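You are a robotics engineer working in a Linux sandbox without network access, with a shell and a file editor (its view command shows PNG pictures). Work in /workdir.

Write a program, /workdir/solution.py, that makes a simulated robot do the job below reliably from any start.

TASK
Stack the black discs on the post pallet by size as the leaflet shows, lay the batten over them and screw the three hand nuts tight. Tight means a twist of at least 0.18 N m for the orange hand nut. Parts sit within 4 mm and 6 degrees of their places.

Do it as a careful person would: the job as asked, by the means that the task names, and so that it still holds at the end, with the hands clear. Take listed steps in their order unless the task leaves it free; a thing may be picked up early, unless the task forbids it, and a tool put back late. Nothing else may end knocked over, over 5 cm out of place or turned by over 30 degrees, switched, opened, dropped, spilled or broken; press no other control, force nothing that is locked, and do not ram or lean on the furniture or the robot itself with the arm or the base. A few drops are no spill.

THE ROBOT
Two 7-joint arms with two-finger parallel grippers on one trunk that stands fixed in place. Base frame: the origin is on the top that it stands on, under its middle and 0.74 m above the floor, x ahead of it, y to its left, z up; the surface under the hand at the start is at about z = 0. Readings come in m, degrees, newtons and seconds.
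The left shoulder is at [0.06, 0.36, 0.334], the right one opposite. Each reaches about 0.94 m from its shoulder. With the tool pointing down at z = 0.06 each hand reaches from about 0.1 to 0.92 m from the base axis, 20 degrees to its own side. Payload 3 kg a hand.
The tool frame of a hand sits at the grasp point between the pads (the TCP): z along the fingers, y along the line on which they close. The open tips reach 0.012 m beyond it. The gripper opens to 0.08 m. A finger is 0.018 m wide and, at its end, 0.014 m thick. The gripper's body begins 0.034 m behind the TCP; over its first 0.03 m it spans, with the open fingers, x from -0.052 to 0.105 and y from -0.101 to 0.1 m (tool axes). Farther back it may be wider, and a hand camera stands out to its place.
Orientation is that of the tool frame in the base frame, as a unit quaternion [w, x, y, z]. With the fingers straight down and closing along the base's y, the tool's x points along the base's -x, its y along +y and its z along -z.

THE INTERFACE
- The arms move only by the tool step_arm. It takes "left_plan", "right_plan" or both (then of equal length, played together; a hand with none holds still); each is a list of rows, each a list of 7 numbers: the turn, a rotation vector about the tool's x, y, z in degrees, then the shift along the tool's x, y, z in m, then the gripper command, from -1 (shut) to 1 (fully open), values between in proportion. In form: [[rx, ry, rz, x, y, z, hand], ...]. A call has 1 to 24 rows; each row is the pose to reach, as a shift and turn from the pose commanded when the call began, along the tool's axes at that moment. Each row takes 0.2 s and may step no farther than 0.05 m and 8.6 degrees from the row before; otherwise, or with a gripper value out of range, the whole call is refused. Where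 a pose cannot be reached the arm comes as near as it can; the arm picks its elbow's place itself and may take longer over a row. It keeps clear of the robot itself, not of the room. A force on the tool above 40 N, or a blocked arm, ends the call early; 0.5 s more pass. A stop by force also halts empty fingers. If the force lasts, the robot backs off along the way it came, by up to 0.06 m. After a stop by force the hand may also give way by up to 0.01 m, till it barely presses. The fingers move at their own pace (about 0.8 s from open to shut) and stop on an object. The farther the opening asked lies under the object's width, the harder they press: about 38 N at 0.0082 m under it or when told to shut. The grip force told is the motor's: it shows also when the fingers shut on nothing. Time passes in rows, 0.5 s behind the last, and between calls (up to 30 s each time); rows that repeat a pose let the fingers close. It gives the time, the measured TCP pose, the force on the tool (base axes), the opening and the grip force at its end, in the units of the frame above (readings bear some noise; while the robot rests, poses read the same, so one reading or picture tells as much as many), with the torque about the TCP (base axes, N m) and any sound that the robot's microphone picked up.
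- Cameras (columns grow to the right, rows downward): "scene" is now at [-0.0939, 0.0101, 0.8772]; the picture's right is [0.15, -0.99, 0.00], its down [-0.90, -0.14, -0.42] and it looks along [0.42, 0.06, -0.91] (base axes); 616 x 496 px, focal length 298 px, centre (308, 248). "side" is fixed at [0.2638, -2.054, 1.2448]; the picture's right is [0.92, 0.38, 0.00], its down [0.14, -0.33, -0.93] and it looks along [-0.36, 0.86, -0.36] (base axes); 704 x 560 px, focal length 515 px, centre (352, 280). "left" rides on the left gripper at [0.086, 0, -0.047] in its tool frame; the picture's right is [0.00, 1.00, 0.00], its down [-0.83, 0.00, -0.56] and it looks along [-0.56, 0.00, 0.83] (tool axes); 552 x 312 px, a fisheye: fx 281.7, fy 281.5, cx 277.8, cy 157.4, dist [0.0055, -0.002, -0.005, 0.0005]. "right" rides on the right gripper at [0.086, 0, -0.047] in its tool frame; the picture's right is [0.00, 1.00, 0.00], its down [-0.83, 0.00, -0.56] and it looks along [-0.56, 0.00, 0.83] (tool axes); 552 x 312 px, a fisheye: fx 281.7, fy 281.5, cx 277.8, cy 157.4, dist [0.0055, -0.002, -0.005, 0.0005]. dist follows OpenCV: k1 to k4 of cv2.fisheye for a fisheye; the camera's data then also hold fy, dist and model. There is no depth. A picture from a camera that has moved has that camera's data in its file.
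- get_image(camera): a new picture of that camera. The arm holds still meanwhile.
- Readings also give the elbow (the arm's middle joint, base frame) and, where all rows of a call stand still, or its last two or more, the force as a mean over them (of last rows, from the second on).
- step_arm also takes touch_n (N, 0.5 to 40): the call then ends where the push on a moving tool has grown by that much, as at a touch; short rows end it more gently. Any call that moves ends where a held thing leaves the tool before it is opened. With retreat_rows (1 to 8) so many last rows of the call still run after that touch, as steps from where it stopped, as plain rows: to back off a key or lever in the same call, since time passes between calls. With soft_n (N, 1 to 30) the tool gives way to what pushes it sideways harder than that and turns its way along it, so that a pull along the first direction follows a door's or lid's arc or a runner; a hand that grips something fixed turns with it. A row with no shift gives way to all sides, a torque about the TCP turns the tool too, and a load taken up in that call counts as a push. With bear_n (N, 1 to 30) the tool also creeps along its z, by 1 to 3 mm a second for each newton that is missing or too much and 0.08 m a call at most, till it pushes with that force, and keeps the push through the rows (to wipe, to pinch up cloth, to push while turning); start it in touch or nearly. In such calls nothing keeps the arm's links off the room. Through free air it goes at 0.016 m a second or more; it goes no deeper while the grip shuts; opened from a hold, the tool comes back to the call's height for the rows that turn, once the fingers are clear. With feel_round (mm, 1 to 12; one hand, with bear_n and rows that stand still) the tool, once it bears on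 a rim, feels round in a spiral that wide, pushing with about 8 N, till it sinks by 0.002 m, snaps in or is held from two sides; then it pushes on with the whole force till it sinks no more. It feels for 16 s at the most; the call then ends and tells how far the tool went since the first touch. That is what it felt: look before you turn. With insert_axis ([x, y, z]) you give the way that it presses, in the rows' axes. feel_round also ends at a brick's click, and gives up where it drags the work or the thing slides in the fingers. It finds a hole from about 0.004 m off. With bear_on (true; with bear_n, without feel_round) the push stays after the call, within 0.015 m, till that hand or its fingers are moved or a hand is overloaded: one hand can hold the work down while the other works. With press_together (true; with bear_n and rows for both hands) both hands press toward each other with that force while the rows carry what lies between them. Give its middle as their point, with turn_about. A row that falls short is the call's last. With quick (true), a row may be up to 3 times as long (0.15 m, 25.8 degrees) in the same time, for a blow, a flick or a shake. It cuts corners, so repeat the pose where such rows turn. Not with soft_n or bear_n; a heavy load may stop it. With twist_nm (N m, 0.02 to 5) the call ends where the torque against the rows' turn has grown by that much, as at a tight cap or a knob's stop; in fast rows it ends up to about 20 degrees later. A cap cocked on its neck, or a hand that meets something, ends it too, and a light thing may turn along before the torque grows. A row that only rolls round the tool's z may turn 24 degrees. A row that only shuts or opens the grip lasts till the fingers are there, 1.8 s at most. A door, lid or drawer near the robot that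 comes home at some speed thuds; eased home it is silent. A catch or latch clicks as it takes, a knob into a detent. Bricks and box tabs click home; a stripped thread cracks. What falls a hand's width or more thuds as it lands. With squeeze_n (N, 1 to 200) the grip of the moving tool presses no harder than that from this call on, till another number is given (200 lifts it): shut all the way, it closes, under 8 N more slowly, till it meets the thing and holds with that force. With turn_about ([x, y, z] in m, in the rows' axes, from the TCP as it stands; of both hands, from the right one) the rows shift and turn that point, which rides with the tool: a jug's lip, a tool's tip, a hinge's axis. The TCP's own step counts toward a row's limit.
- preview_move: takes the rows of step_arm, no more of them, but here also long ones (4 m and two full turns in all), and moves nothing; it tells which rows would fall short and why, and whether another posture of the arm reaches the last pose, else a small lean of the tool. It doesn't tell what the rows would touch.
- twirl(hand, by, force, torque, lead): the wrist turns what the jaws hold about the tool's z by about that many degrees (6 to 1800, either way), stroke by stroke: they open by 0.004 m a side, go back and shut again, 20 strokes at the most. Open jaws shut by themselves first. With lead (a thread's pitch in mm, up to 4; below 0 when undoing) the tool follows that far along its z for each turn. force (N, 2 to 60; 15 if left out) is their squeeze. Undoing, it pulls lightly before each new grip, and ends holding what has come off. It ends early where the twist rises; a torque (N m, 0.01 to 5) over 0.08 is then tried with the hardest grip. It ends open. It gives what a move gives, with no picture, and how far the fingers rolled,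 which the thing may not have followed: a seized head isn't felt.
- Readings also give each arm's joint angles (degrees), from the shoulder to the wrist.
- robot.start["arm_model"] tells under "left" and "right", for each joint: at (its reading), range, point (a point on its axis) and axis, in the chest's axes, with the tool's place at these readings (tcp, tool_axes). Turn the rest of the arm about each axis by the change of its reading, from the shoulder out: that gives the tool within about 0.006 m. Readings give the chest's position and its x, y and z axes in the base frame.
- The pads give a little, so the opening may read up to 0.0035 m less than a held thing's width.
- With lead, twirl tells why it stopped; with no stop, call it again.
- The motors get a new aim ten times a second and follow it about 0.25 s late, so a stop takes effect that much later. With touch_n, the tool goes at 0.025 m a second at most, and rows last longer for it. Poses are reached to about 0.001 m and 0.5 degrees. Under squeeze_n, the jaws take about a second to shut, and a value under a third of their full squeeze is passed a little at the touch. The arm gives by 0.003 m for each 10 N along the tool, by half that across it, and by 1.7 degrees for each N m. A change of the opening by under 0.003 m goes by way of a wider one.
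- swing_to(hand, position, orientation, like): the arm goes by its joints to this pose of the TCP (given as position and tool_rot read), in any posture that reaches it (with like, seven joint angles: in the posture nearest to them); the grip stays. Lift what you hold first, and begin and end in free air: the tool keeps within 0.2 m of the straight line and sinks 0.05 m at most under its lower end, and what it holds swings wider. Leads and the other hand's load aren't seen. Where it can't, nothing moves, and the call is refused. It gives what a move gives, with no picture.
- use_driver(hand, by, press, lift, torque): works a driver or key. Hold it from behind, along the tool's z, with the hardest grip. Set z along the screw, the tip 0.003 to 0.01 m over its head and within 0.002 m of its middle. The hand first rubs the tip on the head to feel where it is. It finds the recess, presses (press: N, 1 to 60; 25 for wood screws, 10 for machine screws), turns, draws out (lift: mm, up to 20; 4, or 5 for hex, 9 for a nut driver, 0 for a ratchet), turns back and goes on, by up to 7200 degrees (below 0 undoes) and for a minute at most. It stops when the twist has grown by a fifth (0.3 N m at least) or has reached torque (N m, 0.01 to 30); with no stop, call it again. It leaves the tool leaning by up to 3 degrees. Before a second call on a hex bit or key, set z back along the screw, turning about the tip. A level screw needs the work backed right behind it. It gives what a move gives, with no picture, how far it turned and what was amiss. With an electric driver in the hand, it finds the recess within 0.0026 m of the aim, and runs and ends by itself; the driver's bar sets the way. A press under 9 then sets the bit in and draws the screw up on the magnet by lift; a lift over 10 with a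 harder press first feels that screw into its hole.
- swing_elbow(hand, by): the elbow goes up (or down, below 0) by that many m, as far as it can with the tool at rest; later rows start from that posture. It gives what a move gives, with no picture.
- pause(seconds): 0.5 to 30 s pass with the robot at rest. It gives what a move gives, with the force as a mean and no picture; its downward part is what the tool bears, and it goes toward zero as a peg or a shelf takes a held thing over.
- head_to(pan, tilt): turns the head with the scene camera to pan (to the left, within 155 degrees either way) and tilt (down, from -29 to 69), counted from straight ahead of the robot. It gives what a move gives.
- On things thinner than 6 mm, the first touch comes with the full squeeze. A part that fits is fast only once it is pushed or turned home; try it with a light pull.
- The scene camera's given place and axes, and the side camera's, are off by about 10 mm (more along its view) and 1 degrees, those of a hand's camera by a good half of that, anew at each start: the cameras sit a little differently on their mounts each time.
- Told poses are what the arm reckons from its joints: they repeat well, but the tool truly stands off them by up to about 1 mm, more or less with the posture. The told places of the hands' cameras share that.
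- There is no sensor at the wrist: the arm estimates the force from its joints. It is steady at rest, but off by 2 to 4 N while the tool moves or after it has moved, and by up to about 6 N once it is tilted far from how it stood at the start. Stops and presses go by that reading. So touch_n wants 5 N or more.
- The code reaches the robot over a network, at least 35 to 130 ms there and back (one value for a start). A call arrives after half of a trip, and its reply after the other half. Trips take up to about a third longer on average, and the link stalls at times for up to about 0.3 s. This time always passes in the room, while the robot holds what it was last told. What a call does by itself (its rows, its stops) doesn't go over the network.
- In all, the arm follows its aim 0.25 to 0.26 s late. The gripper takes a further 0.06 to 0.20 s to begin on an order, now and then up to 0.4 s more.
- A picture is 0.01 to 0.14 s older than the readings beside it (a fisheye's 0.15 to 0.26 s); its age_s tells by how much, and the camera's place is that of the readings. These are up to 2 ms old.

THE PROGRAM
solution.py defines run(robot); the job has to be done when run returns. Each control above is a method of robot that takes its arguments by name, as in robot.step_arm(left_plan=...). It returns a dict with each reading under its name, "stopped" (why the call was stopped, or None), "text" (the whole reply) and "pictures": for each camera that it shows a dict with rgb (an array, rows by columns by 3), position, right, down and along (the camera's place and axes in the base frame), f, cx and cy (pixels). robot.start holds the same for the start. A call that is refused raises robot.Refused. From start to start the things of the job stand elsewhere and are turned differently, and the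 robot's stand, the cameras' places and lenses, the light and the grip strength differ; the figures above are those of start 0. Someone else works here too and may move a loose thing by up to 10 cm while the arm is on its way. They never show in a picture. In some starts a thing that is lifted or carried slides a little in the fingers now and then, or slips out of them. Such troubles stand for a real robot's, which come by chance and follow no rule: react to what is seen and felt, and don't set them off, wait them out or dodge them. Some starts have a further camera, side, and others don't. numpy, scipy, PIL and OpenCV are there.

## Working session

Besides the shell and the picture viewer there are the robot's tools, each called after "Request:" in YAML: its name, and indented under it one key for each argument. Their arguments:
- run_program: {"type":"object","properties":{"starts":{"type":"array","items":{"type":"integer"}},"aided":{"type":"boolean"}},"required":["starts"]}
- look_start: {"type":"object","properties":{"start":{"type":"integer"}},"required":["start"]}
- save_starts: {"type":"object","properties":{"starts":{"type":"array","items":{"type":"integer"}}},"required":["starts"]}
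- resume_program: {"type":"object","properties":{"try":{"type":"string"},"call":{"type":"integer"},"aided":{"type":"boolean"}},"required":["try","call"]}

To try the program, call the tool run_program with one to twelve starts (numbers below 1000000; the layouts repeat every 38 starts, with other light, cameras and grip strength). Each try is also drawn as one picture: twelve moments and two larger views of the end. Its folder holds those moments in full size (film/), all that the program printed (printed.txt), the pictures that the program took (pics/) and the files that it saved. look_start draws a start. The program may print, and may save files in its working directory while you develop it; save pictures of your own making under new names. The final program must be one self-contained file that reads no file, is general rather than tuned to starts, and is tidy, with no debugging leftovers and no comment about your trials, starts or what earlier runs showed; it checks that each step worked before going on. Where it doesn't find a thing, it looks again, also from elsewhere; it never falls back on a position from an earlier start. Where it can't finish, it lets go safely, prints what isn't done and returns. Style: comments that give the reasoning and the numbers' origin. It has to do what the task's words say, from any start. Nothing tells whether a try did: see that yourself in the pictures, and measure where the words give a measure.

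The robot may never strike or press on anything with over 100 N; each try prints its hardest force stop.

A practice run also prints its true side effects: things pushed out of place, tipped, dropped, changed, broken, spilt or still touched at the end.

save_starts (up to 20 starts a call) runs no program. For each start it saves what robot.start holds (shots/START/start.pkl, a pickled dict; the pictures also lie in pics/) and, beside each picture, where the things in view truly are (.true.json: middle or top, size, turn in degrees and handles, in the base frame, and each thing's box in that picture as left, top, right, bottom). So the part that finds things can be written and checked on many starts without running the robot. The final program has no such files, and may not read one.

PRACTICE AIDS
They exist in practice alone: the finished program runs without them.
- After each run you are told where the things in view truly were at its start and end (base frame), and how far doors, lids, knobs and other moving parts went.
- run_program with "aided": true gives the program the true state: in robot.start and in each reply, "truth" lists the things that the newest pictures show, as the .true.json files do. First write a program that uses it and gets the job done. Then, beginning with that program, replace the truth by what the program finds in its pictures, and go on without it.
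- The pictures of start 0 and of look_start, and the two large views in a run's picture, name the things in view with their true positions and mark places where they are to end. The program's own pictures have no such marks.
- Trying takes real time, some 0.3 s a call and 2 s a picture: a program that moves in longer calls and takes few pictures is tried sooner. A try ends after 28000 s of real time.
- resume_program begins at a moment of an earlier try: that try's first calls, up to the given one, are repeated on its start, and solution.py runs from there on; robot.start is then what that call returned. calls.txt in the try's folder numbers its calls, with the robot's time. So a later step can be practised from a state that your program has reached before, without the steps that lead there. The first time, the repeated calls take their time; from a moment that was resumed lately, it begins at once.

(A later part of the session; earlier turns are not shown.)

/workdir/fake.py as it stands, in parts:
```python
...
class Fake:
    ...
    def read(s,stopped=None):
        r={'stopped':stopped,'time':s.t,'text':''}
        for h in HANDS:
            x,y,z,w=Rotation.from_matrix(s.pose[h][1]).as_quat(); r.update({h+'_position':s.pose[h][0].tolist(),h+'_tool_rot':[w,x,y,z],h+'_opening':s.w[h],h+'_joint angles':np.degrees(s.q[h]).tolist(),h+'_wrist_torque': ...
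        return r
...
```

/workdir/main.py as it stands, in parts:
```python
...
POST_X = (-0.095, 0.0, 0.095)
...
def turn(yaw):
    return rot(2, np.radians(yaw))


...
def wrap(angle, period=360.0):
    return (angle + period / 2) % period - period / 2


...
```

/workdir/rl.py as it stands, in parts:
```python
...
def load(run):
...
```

Request:
run_program:
  starts: [38,47,64,74,54,71,12,5,58,67]
  aided: true

```text
start 38: the program ran to its end; ended at 1023 s after 631 calls; force stops 1, the hardest at 40 N; side effects: none; picture: runs/029_start38/film.png
truly, at the start (base frame, m): post pallet middle [0.418, 0.099, 0.062], turned -82.0 degrees; large black disc middle [0.195, 0.408, 0.01], turned -44.0 degrees; large black disc middle [0.281, -0.154, 0.01], turned -141.0 degrees; large black disc middle [0.49, 0.328, 0.01], turned 36.0 degrees; medium black disc middle [0.361, -0.318, 0.008], turned -3.0 degrees; medium black disc middle [0.359, 0.372, 0.008], turned -158.0 degrees; medium black disc middle [0.528, -0.234, 0.008], turned 81.0 degrees; medium black disc middle [0.387, 0.571, 0.008], turned -15.0 degrees; small black disc middle [0.28, 0.507, 0.006], turned -12.0 degrees; small black disc middle [0.387, -0.192, 0.006], turned 93.0 degrees; small black disc middle [0.52, -0.124, 0.006], turned -114.0 degrees; small black disc middle [0.421, 0.449, 0.006], turned 146.0 degrees; small black disc middle [0.413, -0.417, 0.006], turned 137.0 degrees; clamp batten middle [0.182, 0.078, 0.006], turned -19.0 degrees; orange hand nut middle [0.161, -0.024, 0.008], turned -89.0 degrees; orange hand nut middle [0.246, -0.061, 0.008], turned 72.0 degrees
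truly, at the end (base frame, m): post pallet middle [0.418, 0.099, 0.062], turned -83.0 degrees; large black disc middle [0.406, 0.194, 0.084], turned -86.0 degrees; large black disc middle [0.406, 0.193, 0.064], turned -103.0 degrees; large black disc middle [0.406, 0.193, 0.044], turned -4.0 degrees; medium black disc middle [0.418, 0.1, 0.071], turned 20.0 degrees; medium black disc middle [0.419, 0.099, 0.086], turned 168.0 degrees; medium black disc middle [0.419, 0.099, 0.041], turned 118.0 degrees; medium black disc middle [0.419, 0.099, 0.056], turned -102.0 degrees; small black disc middle [0.432, 0.005, 0.088], turned -81.0 degrees; small black disc middle [0.431, 0.006, 0.04], turned 115.0 degrees; small black disc middle [0.43, 0.005, 0.064], turned -92.0 degrees; small black disc middle [0.431, 0.005, 0.052], turned 93.0 degrees; small black disc middle [0.431, 0.005, 0.076], turned -156.0 degrees; clamp batten middle [0.418, 0.098, 0.1], turned -83.0 degrees; orange hand nut middle [0.418, 0.099, 0.114], turned -56.0 degrees; orange hand nut middle [0.406, 0.193, 0.114], turned 39.0 degrees
put on medium disc 1: it is no longer where it was
Done.

start 47: the program ran to its end; ended at 1113 s after 609 calls; force stops 0; side effects: none; picture: runs/029_start47/film.png
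truly, at the start (base frame, m): post pallet middle [0.382, 0.073, 0.062], turned 59.0 degrees; large black disc middle [0.184, 0.374, 0.01], turned -59.0 degrees; large black disc middle [0.314, -0.153, 0.01], turned 20.0 degrees; large black disc middle [0.591, 0.286, 0.01], turned 52.0 degrees; medium black disc middle [0.116, -0.231, 0.008], turned 48.0 degrees; medium black disc middle [0.343, 0.296, 0.008], turned -29.0 degrees; medium black disc middle [0.521, -0.283, 0.008], turned -64.0 degrees; medium black disc middle [0.256, 0.494, 0.008], turned 177.0 degrees; small black disc middle [0.36, 0.464, 0.006], turned -166.0 degrees; small black disc middle [0.311, -0.256, 0.006], turned -144.0 degrees; small black disc middle [0.405, -0.141, 0.006], turned -145.0 degrees; small black disc middle [0.572, 0.399, 0.006], turned 63.0 degrees; small black disc middle [0.401, -0.278, 0.006], turned -76.0 degrees; clamp batten middle [0.139, 0.131, 0.006], turned 82.0 degrees; orange hand nut middle [0.16, -0.029, 0.008], turned -86.0 degrees; orange hand nut middle [0.211, -0.167, 0.008], turned 34.0 degrees
truly, at the end (base frame, m): post pallet middle [0.38, 0.074, 0.062], turned 58.0 degrees; large black disc middle [0.329, -0.006, 0.084], turned -118.0 degrees; large black disc middle [0.329, -0.008, 0.044], turned 47.0 degrees; large black disc middle [0.329, -0.007, 0.064], turned -115.0 degrees; medium black disc middle [0.379, 0.074, 0.086], turned 44.0 degrees; medium black disc middle [0.379, 0.074, 0.056], turned -47.0 degrees; medium black disc middle [0.379, 0.074, 0.041], turned -20.0 degrees; medium black disc middle [0.379, 0.074, 0.071], turned 102.0 degrees; small black disc middle [0.431, 0.154, 0.076], turned 132.0 degrees; small black disc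 middle [0.431, 0.155, 0.088], turned -116.0 degrees; small black disc middle [0.43, 0.154, 0.052], turned -117.0 degrees; small black disc middle [0.43, 0.154, 0.064], turned 15.0 degrees; small black disc middle [0.431, 0.154, 0.04], turned -32.0 degrees; clamp batten middle [0.381, 0.074, 0.1], turned 57.0 degrees; orange hand nut middle [0.329, -0.007, 0.114], turned -145.0 degrees; orange hand nut middle [0.38, 0.074, 0.114], turned 21.0 degrees
Done.

start 64: the program ran to its end; ended at 1549 s after 884 calls; force stops 0; side effects: none; picture: runs/029_start64/film.png
truly, at the start (base frame, m): post pallet middle [0.302, -0.084, 0.062], turned -91.0 degrees; large black disc middle [0.375, -0.301, 0.01], turned 71.0 degrees; large black disc middle [0.366, 0.153, 0.01], turned 108.0 degrees; medium black disc middle [0.174, -0.381, 0.008], turned -174.0 degrees; medium black disc middle [0.27, 0.149, 0.008], turned -45.0 degrees; medium black disc middle [0.354, -0.422, 0.008], turned 150.0 degrees; medium black disc middle [0.316, 0.4, 0.008], turned 151.0 degrees; small black disc middle [0.28, -0.502, 0.006], turned -177.0 degrees; small black disc middle [0.448, -0.435, 0.006], turned 77.0 degrees; small black disc middle [0.389, 0.281, 0.006], turned 71.0 degrees; small black disc middle [0.261, -0.639, 0.006], turned -115.0 degrees; clamp batten middle [0.156, -0.072, 0.006], turned -77.0 degrees; orange hand nut middle [0.184, -0.233, 0.008], turned 75.0 degrees; orange hand nut middle [0.288, -0.291, 0.008], turned 50.0 degrees; leaflet middle [0.546, -0.135, 0.133], turned -87.0 degrees
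truly, at the end (base frame, m): post pallet middle [0.302, -0.083, 0.062], turned -92.0 degrees; large black disc middle [0.306, 0.012, 0.084], turned 106.0 degrees; large black disc middle [0.306, 0.012, 0.064], turned 103.0 degrees; large black disc middle [0.306, 0.012, 0.044], turned 76.0 degrees; medium black disc middle [0.302, -0.082, 0.086], turned -106.0 degrees; medium black disc middle [0.303, -0.082, 0.041], turned -91.0 degrees; medium black disc middle [0.303, -0.083, 0.056], turned -147.0 degrees; medium black disc middle [0.303, -0.083, 0.071], turned 84.0 degrees; small black disc middle [0.3, -0.178, 0.088], turned 73.0 degrees; small black disc middle [0.3, -0.177, 0.052], turned -121.0 degrees; small black disc middle [0.3, -0.177, 0.064], turned 100.0 degrees; small black disc middle [0.3, -0.178, 0.04], turned 11.0 degrees; small black disc middle [0.3, -0.178, 0.076], turned -41.0 degrees; clamp batten middle [0.302, -0.082, 0.1], turned -92.0 degrees; orange hand nut middle [0.302, -0.083, 0.114], turned 153.0 degrees; orange hand nut middle [0.305, 0.012, 0.114], turned -98.0 degrees
put on medium disc 3: it has slid in the fingers
put on small disc 5: the left hand did not get through (stopped in row 8 (left hand): the held thing left the tool; the commanded pose is now the measured one)
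put on small disc 5: the left hand did not get through (stopped (left hand): the held thing left the tool; the commanded pose is now the measured one)
Done.

start 74: the program ran to its end; ended at 1140 s after 691 calls; force stops 0; side effects: none; picture: runs/029_start74/film.png
truly, at the start (base frame, m): post pallet middle [0.393, 0.219, 0.062], turned -96.0 degrees; large black disc middle [0.246, 0.562, 0.01], turned 108.0 degrees; large black disc middle [0.364, -0.028, 0.01], turned 11.0 degrees; large black disc middle [0.493, 0.46, 0.01], turned 125.0 degrees; medium black disc middle [0.179, -0.054, 0.008], turned -180.0 degrees; medium black disc middle [0.394, 0.443, 0.008], turned 77.0 degrees; medium black disc middle [0.475, -0.121, 0.008], turned -173.0 degrees; medium black disc middle [0.372, 0.618, 0.008], turned 87.0 degrees; small black disc middle [0.309, 0.428, 0.006], turned -163.0 degrees; small black disc middle [0.344, -0.148, 0.006], turned 97.0 degrees; small black disc middle [0.475, 0.0, 0.006], turned -1.0 degrees; small black disc middle [0.564, 0.579, 0.006], turned 37.0 degrees; small black disc middle [0.199, -0.178, 0.006], turned -168.0 degrees; clamp batten middle [0.224, 0.17, 0.006], turned -114.0 degrees; orange hand nut middle [0.273, -0.031, 0.008], turned -4.0 degrees; leaflet middle [0.653, 0.209, 0.133], turned -89.0 degrees
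truly, at the end (base frame, m): post pallet middle [0.392, 0.226, 0.062], turned -99.0 degrees; large black disc middle [0.407, 0.319, 0.084], turned 19.0 degrees; large black disc middle [0.407, 0.32, 0.064], turned 32.0 degrees; large black disc middle [0.407, 0.32, 0.044], turned 86.0 degrees; medium black disc middle [0.392, 0.226, 0.041], turned -129.0 degrees; medium black disc middle [0.393, 0.226, 0.086], turned 23.0 degrees; medium black disc middle [0.392, 0.226, 0.056], turned -152.0 degrees; medium black disc middle [0.392, 0.226, 0.071], turned 18.0 degrees; small black disc middle [0.377, 0.133, 0.088], turned 142.0 degrees; small black disc middle [0.377, 0.133, 0.04], turned 133.0 degrees; small black disc middle [0.377, 0.132, 0.052], turned 20.0 degrees; small black disc middle [0.377, 0.132, 0.076], turned -17.0 degrees; small black disc middle [0.377, 0.132, 0.064], turned -117.0 degrees; clamp batten middle [0.392, 0.226, 0.1], turned -99.0 degrees; orange hand nut middle [0.392, 0.226, 0.114], turned 179.0 degrees; orange hand nut middle [0.406, 0.32, 0.114], turned -12.0 degrees
put on small disc 2: it slipped from the fingers
put on small disc 5: the left hand did not get through (stopped in row 9 (left hand): the held thing left the tool; the commanded pose is now the measured one)
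put on the batten: it has slid in the fingers
Done.

start 54: the program ran to its end; ended at 1173 s after 706 calls; force stops 0; side effects: none; picture: runs/029_start54/film.png
truly, at the start (base frame, m): post pallet middle [0.396, 0.098, 0.062], turned -91.0 degrees; large black disc middle [0.167, 0.46, 0.01], turned 41.0 degrees; large black disc middle [0.379, -0.14, 0.01], turned 96.0 degrees; large black disc middle [0.493, 0.307, 0.01], turned 93.0 degrees; medium black disc middle [0.294, -0.158, 0.008], turned -1.0 degrees; medium black disc middle [0.299, 0.311, 0.008], turned -73.0 degrees; medium black disc middle [0.517, -0.258, 0.008], turned -171.0 degrees; medium black disc middle [0.292, 0.473, 0.008], turned 85.0 degrees; small black disc middle [0.41, 0.303, 0.006], turned -169.0 degrees; small black disc middle [0.351, -0.255, 0.006], turned 43.0 degrees; small black disc middle [0.46, -0.126, 0.006], turned -92.0 degrees; small black disc middle [0.399, 0.377, 0.006], turned -125.0 degrees; small black disc middle [0.417, -0.357, 0.006], turned 169.0 degrees; clamp batten middle [0.23, 0.115, 0.006], turned -68.0 degrees; orange hand nut middle [0.152, -0.128, 0.008], turned -71.0 degrees; leaflet middle [0.635, 0.017, 0.133], turned -89.0 degrees
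truly, at the end (base frame, m): post pallet middle [0.394, 0.103, 0.062], turned -96.0 degrees; large black disc middle [0.405, 0.197, 0.084], turned -42.0 degrees; large black disc middle [0.405, 0.198, 0.044], turned 120.0 degrees; large black disc middle [0.405, 0.198, 0.064], turned 69.0 degrees; medium black disc middle [0.395, 0.103, 0.041], turned 18.0 degrees; medium black disc middle [0.395, 0.103, 0.056], turned -79.0 degrees; medium black disc middle [0.395, 0.103, 0.071], turned -177.0 degrees; medium black disc middle [0.395, 0.103, 0.086], turned 17.0 degrees; small black disc middle [0.385, 0.009, 0.076], turned -100.0 degrees; small black disc middle [0.385, 0.009, 0.04], turned 68.0 degrees; small black disc middle [0.385, 0.009, 0.064], turned -73.0 degrees; small black disc middle [0.385, 0.008, 0.052], turned -176.0 degrees; small black disc middle [0.385, 0.009, 0.088], turned -138.0 degrees; clamp batten middle [0.394, 0.104, 0.1], turned -96.0 degrees; orange hand nut middle [0.384, 0.009, 0.114], turned -132.0 degrees; orange hand nut middle [0.404, 0.198, 0.114], turned -61.0 degrees
put on large disc 3: the left hand did not get through (stopped in row 7 (left hand): the held thing left the tool; the commanded pose is now the measured one)
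put on the nut on the large post: the left hand did not get through (stopped (left hand): the held thing left the tool; the commanded pose is now the measured one)
Done.

start 71: the program ran to its end; ended at 1330 s after 770 calls; force stops 0; side effects: none; picture: runs/029_start71/film.png
truly, at the start (base frame, m): post pallet middle [0.367, 0.035, 0.062], turned -91.0 degrees; large black disc middle [0.01, 0.187, 0.01], turned -149.0 degrees; large black disc middle [0.323, -0.173, 0.01], turned 120.0 degrees; large black disc middle [0.408, 0.27, 0.01], turned 42.0 degrees; medium black disc middle [0.152, -0.268, 0.008], turned -117.0 degrees; medium black disc middle [0.306, 0.252, 0.008], turned 128.0 degrees; medium black disc middle [0.528, -0.205, 0.008], turned 136.0 degrees; medium black disc middle [0.281, 0.454, 0.008], turned 154.0 degrees; small black disc middle [0.258, 0.384, 0.006], turned 95.0 degrees; small black disc middle [0.233, -0.263, 0.006], turned -154.0 degrees; small black disc middle [0.426, -0.263, 0.006], turned 4.0 degrees; small black disc middle [0.506, 0.415, 0.006], turned -134.0 degrees; small black disc middle [0.25, -0.409, 0.006], turned 113.0 degrees; clamp batten middle [0.201, 0.063, 0.006], turned -116.0 degrees; orange hand nut middle [0.143, -0.107, 0.008], turned 21.0 degrees; orange hand nut middle [0.247, -0.173, 0.008], turned -3.0 degrees
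truly, at the end (base frame, m): post pallet middle [0.368, 0.034, 0.062], turned -92.0 degrees; large black disc middle [0.371, 0.129, 0.084], turned -111.0 degrees; large black disc middle [0.371, 0.129, 0.064], turned 178.0 degrees; large black disc middle [0.372, 0.129, 0.044], turned 11.0 degrees; medium black disc middle [0.368, 0.033, 0.086], turned -108.0 degrees; medium black disc middle [0.369, 0.033, 0.041], turned 157.0 degrees; medium black disc middle [0.368, 0.034, 0.056], turned 89.0 degrees; medium black disc middle [0.368, 0.034, 0.071], turned 78.0 degrees; small black disc middle [0.365, -0.061, 0.088], turned 39.0 degrees; small black disc middle [0.365, -0.061, 0.064], turned -141.0 degrees; small black disc middle [0.364, -0.06, 0.04], turned 47.0 degrees; small black disc middle [0.366, -0.061, 0.052], turned 165.0 degrees; small black disc middle [0.365, -0.062, 0.076], turned 173.0 degrees; clamp batten middle [0.368, 0.034, 0.1], turned -92.0 degrees; orange hand nut middle [0.371, 0.129, 0.114], turned 8.0 degrees; orange hand nut middle [0.368, 0.034, 0.114], turned -36.0 degrees
find the pallet and the parts: the pictures of the pallet do not agree
put on the nut on the small post: it has slid in the fingers
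Done.

start 12: the program ran to its end; ended at 1302 s after 768 calls; force stops 5, the hardest at 40 N; side effects: none; picture: runs/029_start12/film.png
truly, at the start (base frame, m): post pallet middle [0.28, 0.2, 0.062], turned -90.0 degrees; large black disc middle [0.218, -0.014, 0.01], turned -98.0 degrees; large black disc middle [0.435, 0.403, 0.01], turned -175.0 degrees; medium black disc middle [0.208, -0.181, 0.008], turned -12.0 degrees; medium black disc middle [0.316, 0.449, 0.008], turned 107.0 degrees; medium black disc middle [0.372, -0.226, 0.008], turned 22.0 degrees; medium black disc middle [0.374, 0.667, 0.008], turned -43.0 degrees; small black disc middle [0.397, -0.097, 0.006], turned 62.0 degrees; small black disc middle [0.352, -0.026, 0.006], turned -91.0 degrees; small black disc middle [0.415, 0.584, 0.006], turned -141.0 degrees; small black disc middle [0.309, -0.11, 0.006], turned -146.0 degrees; clamp batten middle [0.031, 0.198, 0.006], turned -10.0 degrees; orange hand nut middle [0.077, 0.122, 0.008], turned -114.0 degrees; orange hand nut middle [0.07, 0.061, 0.008], turned 98.0 degrees; leaflet middle [0.552, 0.142, 0.133], turned -90.0 degrees
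truly, at the end (base frame, m): post pallet middle [0.28, 0.2, 0.062], turned -90.0 degrees; large black disc middle [0.28, 0.295, 0.044], turned 62.0 degrees; large black disc middle [0.28, 0.296, 0.084], turned 32.0 degrees; large black disc middle [0.28, 0.295, 0.064], turned 164.0 degrees; clamp batten middle [0.28, 0.201, 0.1], turned 90.0 degrees; orange hand nut middle [0.077, 0.122, 0.008], turned -114.0 degrees; orange hand nut middle [0.07, 0.061, 0.008], turned 98.0 degrees; orange hand nut middle [0.399, 0.203, 0.008], turned -65.0 degrees
top); the commanded pose is now the measured one)
find the pallet and the parts: the right hand did not get through (stopped (right hand): the force on the tool passed its limit at 40 N (the readings are from after the stop); the commanded pose is now the measured one)
find the pallet and the parts: the right hand did not get through (stopped (right hand): the force on the tool passed its limit at 40 N (the readings are from after the stop); the commanded pose is now the measured one)
put on large disc 1: it is no longer where it was
put on large disc 3: it slipped from the fingers
put on medium disc 2: the right hand did not get through (stopped in row 5 (right hand): the held thing left the tool; the commanded pose is now the measured one)
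put on small disc 5: it has slid in the fingers
put on the nut on the large post: the left hand did not get through (stopped (left hand): the held thing left the tool; the commanded pose is now the measured one)
put on the nut on the large post: the left hand did not get through (stopped (left hand): the force on the tool passed its limit at 40 N (the readings are from after the stop); the commanded pose is now the measured one)
put on the nut on the large post: the left hand did not get through (stopped (left hand): the arm was blocked; the commanded pose is now the measured one)
put on the nut on the large post: the left hand did not get through (stopped (left hand): the arm was blocked; the commanded pose is now the measured one)
put on the nut on the large post: the left hand did not get through (stopped (left hand): the arm was blocked; the commanded pose is now the measured one)
put on the nut on the large post: the left hand did not get through (stopped (left hand): the arm was blocked; the commanded pose is now the measured one)
put on the nut on the large post: the left hand did not get through (stopped (left hand): the arm was blocked; the commanded pose is now the measured one)
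clear the hands: the left hand did not get through (stopped (left hand): the arm was blocked; the commanded pose is now the measured one)
clear the hands: the left hand did not get through (stopped (left hand): the arm was blocked (hand on something outside); the commanded pose is now the measured one)
clear the hands: the left hand did not get through (stopped (left hand): the arm was blocked (hand on something outside); the commanded pose is now the measured one)
Not done: put on the nut on the large post, and the 8 steps after it.

start 5: the program ran to its end; ended at 1946 s after 1149 calls; force stops 0; side effects: none; picture: runs/029_start5/film.png
truly, at the start (base frame, m): post pallet middle [0.456, -0.022, 0.062], turned -88.0 degrees; large black disc middle [0.374, -0.245, 0.01], turned -30.0 degrees; large black disc middle [0.627, 0.262, 0.01], turned -14.0 degrees; medium black disc middle [0.357, -0.414, 0.008], turned -179.0 degrees; medium black disc middle [0.449, 0.211, 0.008], turned 101.0 degrees; medium black disc middle [0.525, -0.36, 0.008], turned 62.0 degrees; medium black disc middle [0.466, 0.536, 0.008], turned -176.0 degrees; small black disc middle [0.418, 0.313, 0.006], turned 102.0 degrees; small black disc middle [0.275, -0.364, 0.006], turned -145.0 degrees; small black disc middle [0.521, -0.258, 0.006], turned 88.0 degrees; small black disc middle [0.505, 0.423, 0.006], turned 80.0 degrees; small black disc middle [0.232, -0.51, 0.006], turned 151.0 degrees; clamp batten middle [0.275, 0.03, 0.006], turned -103.0 degrees; orange hand nut middle [0.237, -0.164, 0.008], turned 4.0 degrees; orange hand nut middle [0.253, -0.257, 0.008], turned 21.0 degrees; leaflet middle [0.661, -0.002, 0.133], turned -90.0 degrees
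truly, at the end (base frame, m): post pallet middle [0.455, -0.019, 0.062], turned -90.0 degrees; large black disc middle [0.453, 0.076, 0.064], turned 114.0 degrees; large black disc middle [0.455, 0.076, 0.044], turned -1.0 degrees; large black disc middle [0.455, 0.077, 0.084], turned 31.0 degrees; medium black disc middle [0.455, -0.018, 0.086], turned -134.0 degrees; medium black disc middle [0.456, -0.019, 0.056], turned 57.0 degrees; medium black disc middle [0.456, -0.019, 0.041], turned 107.0 degrees; medium black disc middle [0.455, -0.02, 0.071], turned 89.0 degrees; small black disc middle [0.456, -0.114, 0.04], turned 73.0 degrees; small black disc middle [0.456, -0.113, 0.076], turned 66.0 degrees; small black disc middle [0.456, -0.114, 0.064], turned 49.0 degrees; small black disc middle [0.456, -0.114, 0.052], turned -108.0 degrees; small black disc middle [0.456, -0.114, 0.088], turned -129.0 degrees; clamp batten middle [0.455, -0.018, 0.1], turned -90.0 degrees; orange hand nut middle [0.455, -0.019, 0.114], turned 16.0 degrees; orange hand nut middle [0.454, 0.076, 0.114], turned 10.0 degrees
put on large disc 1: it is no longer where it was
put on medium disc 1: it slipped from the fingers
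put on medium disc 3: it has slid in the fingers
put on small disc 2: the right hand did not get through (stopped in row 5 (right hand): the held thing left the tool; the commanded pose is now the measured one)
put on small disc 2: the left hand did not get through (None)
put on small disc 2: the left hand did not get through (None)
put on small disc 4: the left hand did not get through (None)
put on small disc 4: the left hand did not get through (None)
put on small disc 4: the left hand did not get through (None)
put on small disc 4: the left hand did not get through (None)
put on small disc 4: the left hand did not get through (None)
put on small disc 5: it slipped from the fingers
put on small disc 5: the right hand did not get through (stopped in row 5 (right hand): the held thing left the tool; the commanded pose is now the measured one)
Done.

start 58: the program ran to its end; ended at 595 s after 353 calls; force stops 0; side effects: none; picture: runs/029_start58/film.png
truly, at the start (base frame, m): post pallet middle [0.423, 0.015, 0.062], turned -91.0 degrees; large black disc middle [0.205, 0.332, 0.01], turned -171.0 degrees; large black disc middle [0.293, -0.162, 0.01], turned 91.0 degrees; large black disc middle [0.474, 0.242, 0.01], turned 114.0 degrees; medium black disc middle [0.318, -0.43, 0.008], turned -179.0 degrees; medium black disc middle [0.326, 0.258, 0.008], turned -159.0 degrees; medium black disc middle [0.541, -0.324, 0.008], turned -110.0 degrees; medium black disc middle [0.172, 0.421, 0.008], turned -2.0 degrees; small black disc middle [0.364, 0.343, 0.006], turned -139.0 degrees; small black disc middle [0.371, -0.292, 0.006], turned 110.0 degrees; small black disc middle [0.392, -0.197, 0.006], turned -107.0 degrees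; small black disc middle [0.483, 0.351, 0.006], turned -135.0 degrees; small black disc middle [0.284, -0.326, 0.006], turned -6.0 degrees; clamp batten middle [0.185, 0.017, 0.006], turned 63.0 degrees; orange hand nut middle [0.199, -0.221, 0.008], turned -144.0 degrees; orange hand nut middle [0.298, -0.238, 0.008], turned 73.0 degrees
truly, at the end (base frame, m): post pallet middle [0.423, 0.015, 0.062], turned -91.0 degrees; large black disc middle [0.205, 0.332, 0.01], turned -171.0 degrees; large black disc middle [0.311, -0.099, 0.01], turned 89.0 degrees; large black disc middle [0.426, 0.109, 0.044], turned 83.0 degrees; medium black disc middle [0.318, -0.43, 0.008], turned -179.0 degrees; medium black disc middle [0.326, 0.258, 0.008], turned -159.0 degrees; medium black disc middle [0.541, -0.324, 0.008], turned -110.0 degrees; medium black disc middle [0.172, 0.421, 0.008], turned -2.0 degrees; small black disc middle [0.364, 0.343, 0.006], turned -139.0 degrees; small black disc middle [0.371, -0.292, 0.006], turned 110.0 degrees; small black disc middle [0.392, -0.197, 0.006], turned -107.0 degrees; small black disc middle [0.483, 0.351, 0.006], turned -135.0 degrees; small black disc middle [0.284, -0.326, 0.006], turned -6.0 degrees; clamp batten middle [0.185, 0.017, 0.006], turned 63.0 degrees; orange hand nut middle [0.199, -0.221, 0.008], turned -144.0 degrees; orange hand nut middle [0.298, -0.238, 0.008], turned 73.0 degrees
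put on large disc 2: it is no longer where it was
put on large disc 2: it is no longer where it was
put on large disc 2: it is no longer where it was
put on large disc 2: it is no longer where it was
put on large disc 2: it is no longer where it was
put on large disc 2: it is no longer where it was
put on large disc 2: it is no longer where it was
Not done: put on large disc 2, and the 20 steps after it.

start 67: the program ran to its end; ended at 1078 s after 624 calls; force stops 0; side effects: none; picture: runs/029_start67/film.png
truly, at the start (base frame, m): post pallet middle [0.385, 0.091, 0.062], turned -90.0 degrees; large black disc middle [0.397, -0.145, 0.01], turned 107.0 degrees; large black disc middle [0.618, 0.375, 0.01], turned -130.0 degrees; medium black disc middle [0.275, -0.292, 0.008], turned -131.0 degrees; medium black disc middle [0.436, 0.332, 0.008], turned -118.0 degrees; medium black disc middle [0.496, -0.174, 0.008], turned 35.0 degrees; medium black disc middle [0.427, 0.615, 0.008], turned -176.0 degrees; small black disc middle [0.344, 0.434, 0.006], turned -160.0 degrees; small black disc middle [0.395, -0.24, 0.006], turned -112.0 degrees; small black disc middle [0.5, -0.05, 0.006], turned 40.0 degrees; small black disc middle [0.521, 0.473, 0.006], turned 36.0 degrees; small black disc middle [0.405, -0.313, 0.006], turned -67.0 degrees; clamp batten middle [0.267, 0.143, 0.006], turned -88.0 degrees; orange hand nut middle [0.221, -0.055, 0.008], turned 77.0 degrees; orange hand nut middle [0.297, -0.167, 0.008], turned 58.0 degrees; leaflet middle [0.652, 0.101, 0.133], turned -87.0 degrees
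truly, at the end (base frame, m): post pallet middle [0.384, 0.093, 0.062], turned -91.0 degrees; large black disc middle [0.386, 0.188, 0.084], turned -12.0 degrees; large black disc middle [0.386, 0.188, 0.044], turned 135.0 degrees; large black disc middle [0.386, 0.188, 0.064], turned -71.0 degrees; medium black disc middle [0.384, 0.093, 0.056], turned -102.0 degrees; medium black disc middle [0.385, 0.092, 0.086], turned -149.0 degrees; medium black disc middle [0.384, 0.093, 0.071], turned 48.0 degrees; medium black disc middle [0.384, 0.092, 0.041], turned 108.0 degrees; small black disc middle [0.382, -0.003, 0.088], turned 122.0 degrees; small black disc middle [0.383, -0.002, 0.064], turned -98.0 degrees; small black disc middle [0.382, -0.003, 0.076], turned 12.0 degrees; small black disc middle [0.383, -0.002, 0.04], turned -24.0 degrees; small black disc middle [0.383, -0.002, 0.052], turned -38.0 degrees; clamp batten middle [0.384, 0.092, 0.1], turned -91.0 degrees; orange hand nut middle [0.385, 0.188, 0.114], turned 68.0 degrees; orange hand nut middle [0.384, 0.093, 0.114], turned 47.0 degrees
put on the batten: it has slid in the fingers
Done.
```

```bash
cd /workdir
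ls runs/029_start54; for s in 54 74; do grep -E "nut .*yaw|locate" runs/029_start$s/out.txt | tail -17 | cut -c1-110; done; for s in 38 47 64 74 54 71 12 5 58 67; do echo $s $(grep -m1 " F " runs/029_start$s/out.txt | sed 's/.* F /F /') $(grep -c "  nut " runs/029_start$s/out.txt); done
```

```text
calls.txt
film
film.png
log.txt
meta.pkl
out.txt
pics
printed.txt
prints.pkl
solution.py
572 876   locate l 0.99 shift [-0.4  0.2] 0.0 yaw -91.1
601 950   locate l 0.98 shift [0.  0.7] 0.1 yaw -91.0
629 1024   locate l 0.94 shift [-0.3  0.3] -0.1 yaw -91.1
658 1098   locate l 0.99 shift [-0.2  0.5] -0.0 yaw -91.1
658 1098   nut large post yaw 36.5 nut d[-1.7 -0.1] sw0.8 like0.73 view0.88 z 0.1060
667 1112   locate l 0.99 shift [-0.2  0.3] -0.1 yaw -91.2
667 1112   nut large post yaw 35.8 nut d[-1.8  0. ] sw0.9 like0.73 view0.88 z 0.1060
670 1115   locate l 0.99 shift [0.3 0. ] -0.0 yaw -91.2
670 1115   nut medium post yaw 51.2 nut d[-1.5 -0.1] sw0.8 like0.78 view0.88 z 0.1060
679 1129   locate l 0.98 shift [-1.3  0.3] -1.0 yaw -92.2
679 1129   nut medium post yaw 42.0 nut d[-1.8  0.1] sw0.8 like0.78 view0.88 z 0.1060
689 1144   locate l 0.98 shift [-0.3  0.2] -2.3 yaw -94.5
689 1144   nut medium post yaw 41.0 nut d[-2.1  0.3] sw0.9 like0.73 view0.86 z 0.1060
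692 1147   locate l 0.94 shift [-0.1  0.3] 0.0 yaw -94.4
692 1147   nut small post yaw 24.8 nut d[-1.7  0.1] sw0.7 like0.79 view0.86 z 0.1060
701 1162   locate l 0.94 shift [-1.1  2.3] -1.4 yaw -95.9
701 1162   nut small post yaw 24.0 nut d[-1.6  0.2] sw0.7 like0.76 view0.86 z 0.1060
556 821   locate l 0.95 shift [-0.4 -0.2] 0.1 yaw -96.2
566 849   locate l 0.95 shift [-0.9  6.3] 0.4 yaw -95.8
569 852   locate l 0.98 shift [0.  0.1] -0.2 yaw -95.9
596 928   locate l 0.99 shift [0.6 0.2] -0.0 yaw -96.0
623 1004   locate l 0.95 shift [-0.8 -0.3] -0.1 yaw -96.1
651 1078   locate l 0.98 shift [ 0.6 -0.3] -0.1 yaw -96.2
651 1078   nut large post yaw 26.7 nut d[-1.9  0.2] sw0.5 like0.74 view0.85 z 0.1060
660 1092   locate l 0.97 shift [ 0.5 -0.1] -0.6 yaw -96.8
660 1092   nut large post yaw 27.2 nut d[-1.8  0.5] sw0.4 like0.77 view0.85 z 0.1060
663 1095   locate l 0.99 shift [-0.2  0.3] 0.1 yaw -96.7
663 1095   nut medium post yaw 40.1 nut d[-1.9  0.3] sw0.6 like0.71 view0.88 z 0.1060
672 1111   locate l 0.99 shift [-1.4  0.4] -2.0 yaw -98.7
672 1111   nut medium post yaw 38.6 nut d[-1.8  0.4] sw0.6 like0.71 view0.86 z 0.1060
675 1114   locate l 0.95 shift [-0.3 -0.1] 0.0 yaw -98.7
675 1114   nut small post yaw 22.1 nut d[-1.6  0.3] sw0.6 like0.73 view0.86 z 0.1060
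687 1131   locate l 0.96 shift [-0.2 -0. ] -0.3 yaw -99.1
687 1131   nut small post yaw 15.2 nut d[-1.8 -0.1] sw0.6 like0.76 view0.88 z 0.1060
38 F 38.5 7
47 F 22.9 6
64 F 40.0 6
74 F 31.9 6
54 F 22.0 7
71 F 39.5 7
12 F 0.1 0
5 F 0.1 6
58 F 32.4 0
67 F 22.3 6
```

View /workdir/runs/029_start54/film.png

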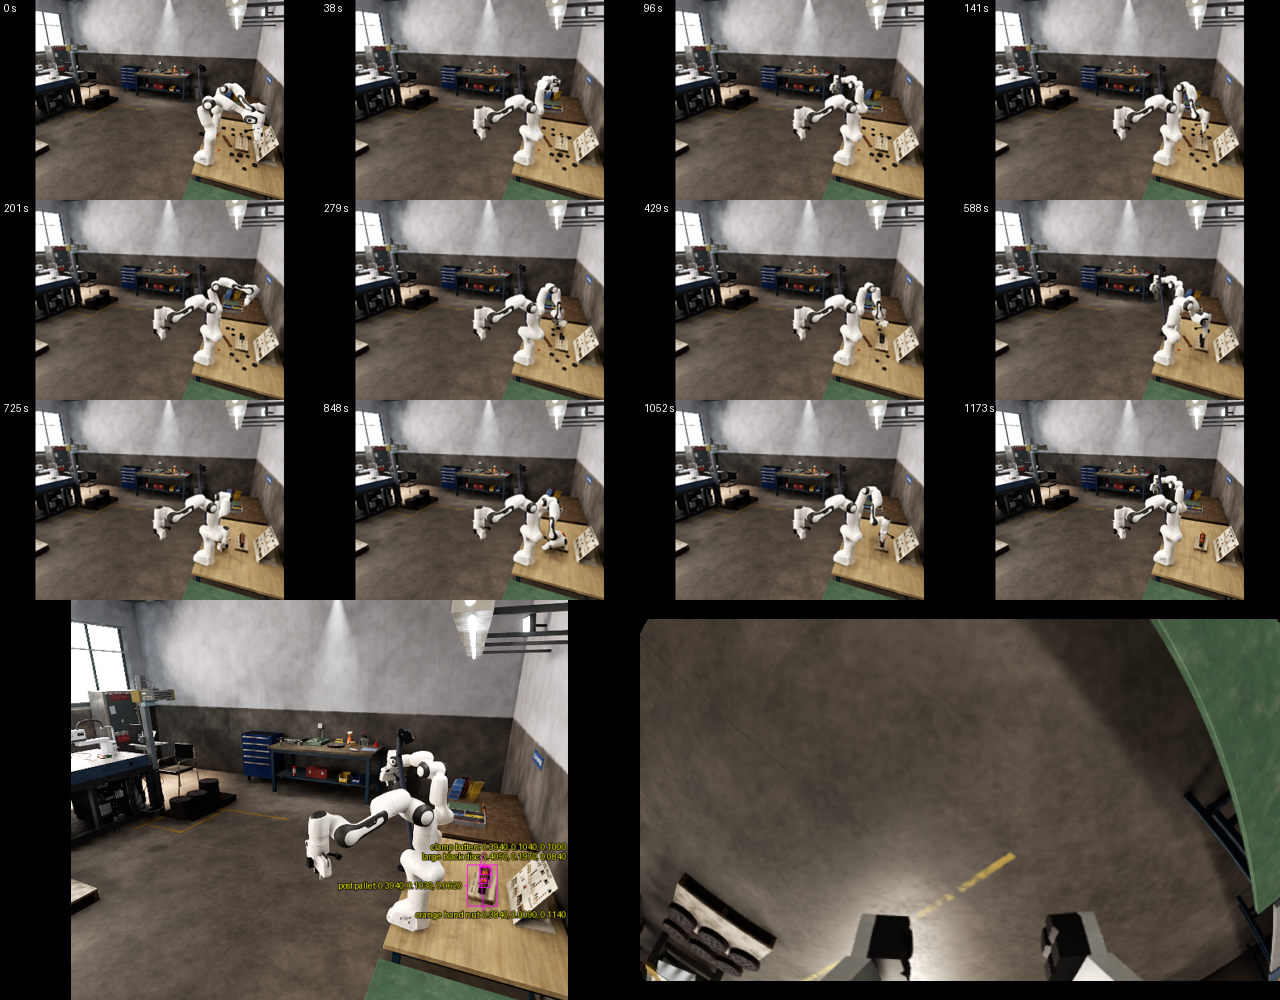

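```bash
cd /workdir && cat > t27.py <<'E'
# total turn of each nut from truth: yaw relative to the pallet, first seen on the post -> later looks
import sys,pickle,re,numpy as np
from main import wrap,turn,POST_X
for run in sys.argv[1:]:
    M=pickle.load(open(run+'/meta.pkl','rb')); seq={0:[],1:[],2:[]}; py=[]
    for m in M:
        T=m['truth'] or []; p=[o for o in T if 'pallet' in o['name']]
        if not p: continue
        p=p[0]
        for o in T:
            if 'nut' in o['name'] and 0.11<o['centre'][2]<0.125:
                own=(np.array(o['centre'])-p['centre'])@turn(p['yaw']); i=int(round(own[0]/0.095))+1
                if abs(own[1])<0.004: seq[i].append((o['centre'][2],o['yaw']-p['yaw'])); py.append(p['yaw'])
    F=max(map(float,re.findall(r' F ([\d.]+)',open(run+'/out.txt').read())))
    o=[]
    for i,s in seq.items():
        if s:
            v=[int(2160+wrap(s[0][1]-y)) for z,y in s if z<0.117]; v=[a for k,a in enumerate(v) if k==0 or abs(a-v[k-1])>1]
            o.append('z%.3f %s'%(s[0][0],v))
    print(run[5:],'F',F,*o,'pallet turned',py and py[-1]-py[0])
E
python3 t27.py runs/029*; grep -i -E "nut|turn|went" runs/029_start54/printed.txt | head -3 | cut -c1-300; tail -3 runs/029_start54/calls.txt | cut -c1-200
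```

```text
029_start12 F 35.5 pallet turned []
029_start38 F 39.4 z0.121 [2201] z0.121 [2195, 2205] pallet turned -1.0
029_start47 F 23.5 z0.121 [2198, 2200] z0.121 [2198] pallet turned -1.0
029_start5 F 42.7 z0.121 [2196] z0.121 [2198, 2201] pallet turned -2.0
029_start54 F 22.7 z0.121 [2199] z0.121 [] z0.121 [2204] pallet turned -5.0
029_start58 F 32.4 pallet turned []
029_start64 F 40.5 z0.121 [2196, 2201] z0.121 [2199, 2200] pallet turned -1.0
029_start67 F 22.7 z0.121 [2197] z0.121 [2197, 2200] pallet turned -1.0
029_start71 F 40.6 z0.121 [2197, 2201] z0.121 [2196, 2205] pallet turned -1.0
029_start74 F 32.6 z0.121 [2203, 2205] z0.121 [2203, 2204] pallet turned -3.0
put on the nut on the large post: the left hand did not get through (stopped (left hand): the held thing left the tool; the commanded pose is now the measured one)
704 1168.0 s swing_to
705 1170.4 s swing_to
706 1172.7 s step_arm
```

```bash
cd /workdir && sh() { cut -c1-${3:-175} runs/029_start$1/log.txt | sed 's/^\[[0-9.]*\] //; s/_plan//; s/step_arm/st/' | grep -v "^   # *$" | sed -n "$2"; }; echo 12; sh 12 1,45p; echo 38; grep -n -B4 "passed its limit" runs/029_start38/log.txt | cut -c1-190
```

```text
12
1 1.2 st l {'left': 3} [0.5879 0.3338 0.42  ] F [0.8, -0.6, -2.3] w 0.0801 [  2  -6   1 112   0  73   3]  
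2 2.6 st r {'right': 4} [ 0.5758 -0.0686  0.4201] F [1.7, -0.1, -0.8] w 0.0801 [25  6  5 99  0 76 30]  
3 6.1 swing_to l {} [0.2835 0.8603 0.4203] F [-0.9, -1.3, -1.5] w 0.0801 [-50  -3 -16 108  -1  74   2]  
4 10.0 swing_to l {} [-0.3395  0.7602  0.4198] F [0.3, -1.1, -2.1] w 0.0801 [-81   1 -54 105   1  75  -1]  
5 11.6 swing_to r {} [ 0.6438 -0.2832  0.4191] F [-0.3, 7.7, 0.8] w 0.0801 [ 12   4  -5 100   0  75  25] stopped (right hand): the force on the tool passed its limit at 
   # PRINT find the pallet and the parts: the right hand did not get through (stopped (right hand): the force on the tool passed its limit at 40 N (the readings are from after
6 12.4 st r {'right': 1} [ 0.6452 -0.2877  0.4203] F [1.0, -1.6, 0.3] w 0.0801 [12  5 -5 99  0 76 25]  
7 13.5 pause r {'seconds': 0.5} [ 0.6452 -0.2873  0.4203] F [0.5, -1.5, 0.0] w 0.0801 [12  5 -5 99  0 76 25]  
8 14.8 swing_to r {} [ 0.6457 -0.3186  0.4215] F [0.3, -0.1, 1.0] w 0.0801 [ 10   4  -6 100   0  75  25] stopped (right hand): the force on the tool passed its limit at 
   # PRINT find the pallet and the parts: the right hand did not get through (stopped (right hand): the force on the tool passed its limit at 40 N (the readings are from after
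9 16.1 swing_to r {} [ 0.6445 -0.3677  0.4214] F [0.4, -0.2, 0.2] w 0.0801 [  8   4  -8 101   0  74  23] stopped (right hand): the force on the tool passed its limit at 
   # PRINT find the pallet and the parts: the right hand did not get through (stopped (right hand): the force on the tool passed its limit at 40 N (the readings are from after
10 17.3 swing_to r {} [ 0.6425 -0.389   0.4214] F [0.3, -0.3, -0.3] w 0.0801 [  6   3  -9 102   0  74  22] stopped (right hand): the force on the tool passed its limit a
   # PRINT find the pallet and the parts: the right hand did not get through (stopped (right hand): the force on the tool passed its limit at 40 N (the readings are from after
11 21.0 swing_to r {} [ 0.247  -0.9029  0.4208] F [-0.1, -0.9, 0.8] w 0.0801 [-47   2 -24 103   1  75  10]  
12 24.2 swing_to r {} [-0.3395 -0.759   0.4204] F [1.0, -1.4, -0.1] w 0.0801 [-78   1 -58 105   1  75  -1]  
13 26.5 swing_to l {} [0.1592 0.8037 0.4205] F [-0.9, -0.1, -2.3] w 0.0801 [-71 -14  -2 120 -11  82 -51]  
14 29.0 swing_to l {} [0.3805 0.4999 0.4202] F [0.1, -0.6, -0.1] w 0.0801 [-10 -43  -1 147 -26  72 -94]  
15 30.1 pause r {'seconds': 0.5} [-0.3388 -0.7597  0.4203] F [0.8, -0.4, -0.2] w 0.0801 [-78   1 -58 105   1  75   0]  
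16 get_image l
17 33.1 swing_to l {} [0.3801 0.4201 0.4203] F [0.8, 0.4, -3.3] w 0.0801 [ -8 -25   0 129  -4 101  -8]  
18 34.2 pause r {'seconds': 0.5} [-0.3388 -0.7598  0.4203] F [-0.2, -1.0, -0.7] w 0.0801 [-78   1 -58 105   1  75   0]  
19 get_image l
20 36.6 swing_to l {} [0.38   0.1499 0.4204] F [-0.2, -1.3, 0.0] w 0.0801 [ 43 -22   0 127 -18  92 -45]  
21 37.7 pause r {'seconds': 0.5} [-0.3388 -0.7598  0.4203] F [-0.3, -0.5, -0.9] w 0.0801 [-78   1 -58 105   1  75   0]  
22 get_image l
23 40.8 swing_to l {} [0.3804 0.0001 0.4195] F [-1.1, -1.3, -1.4] w 0.0801 [ 36  -3   5 107  16  94  40]  
24 41.9 pause r {'seconds': 0.5} [-0.3388 -0.7598  0.4203] F [-0.1, -1.4, 0.1] w 0.0801 [-78   1 -58 105   1  75   0]  
25 get_image l
26 45.2 swing_to l {} [0.5583 0.4654 0.4197] F [0.5, -1.1, -0.9] w 0.0801 [  6   0 -22 103   8  91  28]  
27 49.1 swing_to l {} [0.2024 0.8788 0.4201] F [0.9, -0.8, 0.0] w 0.0801 [-60   1 -16 103   2  84  15]  
28 51.9 swing_to l {} [-0.3404  0.7599  0.4199] F [-0.7, 0.9, -1.0] w 0.0801 [-86   1 -49 105   1  75  -1]  
29 55.0 swing_to r {} [ 0.1577 -0.8034  0.42  ] F [0.8, -1.5, 0.6] w 0.0801 [-70 -14  -3 120 -11  82 -51]  
30 57.6 swing_to r {} [ 0.3799 -0.4996  0.4201] F [0.4, -2.3, 0.8] w 0.0801 [-10 -43  -1 148 -26  72 -94]  
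31 58.7 pause r {'seconds': 0.5} [ 0.3799 -0.5     0.4201] F [0.6, -2.4, 1.1] w 0.0801 [-10 -43  -1 148 -26  72 -94]  
32 get_image r
33 61.6 swing_to r {} [ 0.3801 -0.4203  0.4203] F [0.8, -1.6, 1.0] w 0.0801 [ -8 -26   0 129  -4 101  -8]  
34 62.8 pause r {'seconds': 0.5} [ 0.3801 -0.4204  0.4204] F [1.0, -1.5, 1.1] w 0.0801 [ -8 -26   0 129  -4 101  -8]  
35 get_image r
36 65.2 swing_to r {} [ 0.3797 -0.1502  0.4198] F [2.5, -2.0, -1.0] w 0.0801 [ 43 -22   0 127 -18  92 -45]  
37 66.3 pause r {'seconds': 0.5} [ 0.3797 -0.1505  0.4199] F [2.4, -2.0, -0.7] w 0.0801 [ 43 -22   0 127 -18  92 -45]  
38 get_image r
39 69.2 swing_to r {} [ 0.3796 -0.0005  0.42  ] F [1.3, -1.5, 1.3] w 0.0801 [ 36  -3   5 107  16  94  40]  
40 70.3 pause r {'seconds': 0.5} [ 0.3796 -0.0006  0.42  ] F [1.5, -1.4, 1.4] w 0.0801 [ 36  -3   5 107  16  94  40]  
41 get_image r
38
526-   #   locate l 0.98 shift [-0.2  0.1] 0.1 yaw -82.1
527-   #   slide 0.6 nut d[4.5 2.7] sw4.4 like1.00 view0.25
528-[2.5] 432 633.1 step_arm l {'left_plan': 4} [0.4054 0.1927 0.1481] F [-0.6, 1.0, 3.2] w 0.0291 [ 26  -7   0 159   0  28  33]  
529-[10.1] 433 635.5 step_arm l {'left_plan': 9, 'touch_n': 7} [0.4051 0.1929 0.1324] F [-2.5, -0.2, 3.5] w 0.0291 [ 26  -4   0 159   0  25  33]  
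530:[9.6] 434 636.4 step_arm l {'left_plan': 2, 'touch_n': 7} [0.4045 0.193  0.1297] F [-0.9, 0.7, 3.8] w 0.0291 [ 26  -3   0 160   0  24  33] stopped in row 2 (left hand): the force on the 
```

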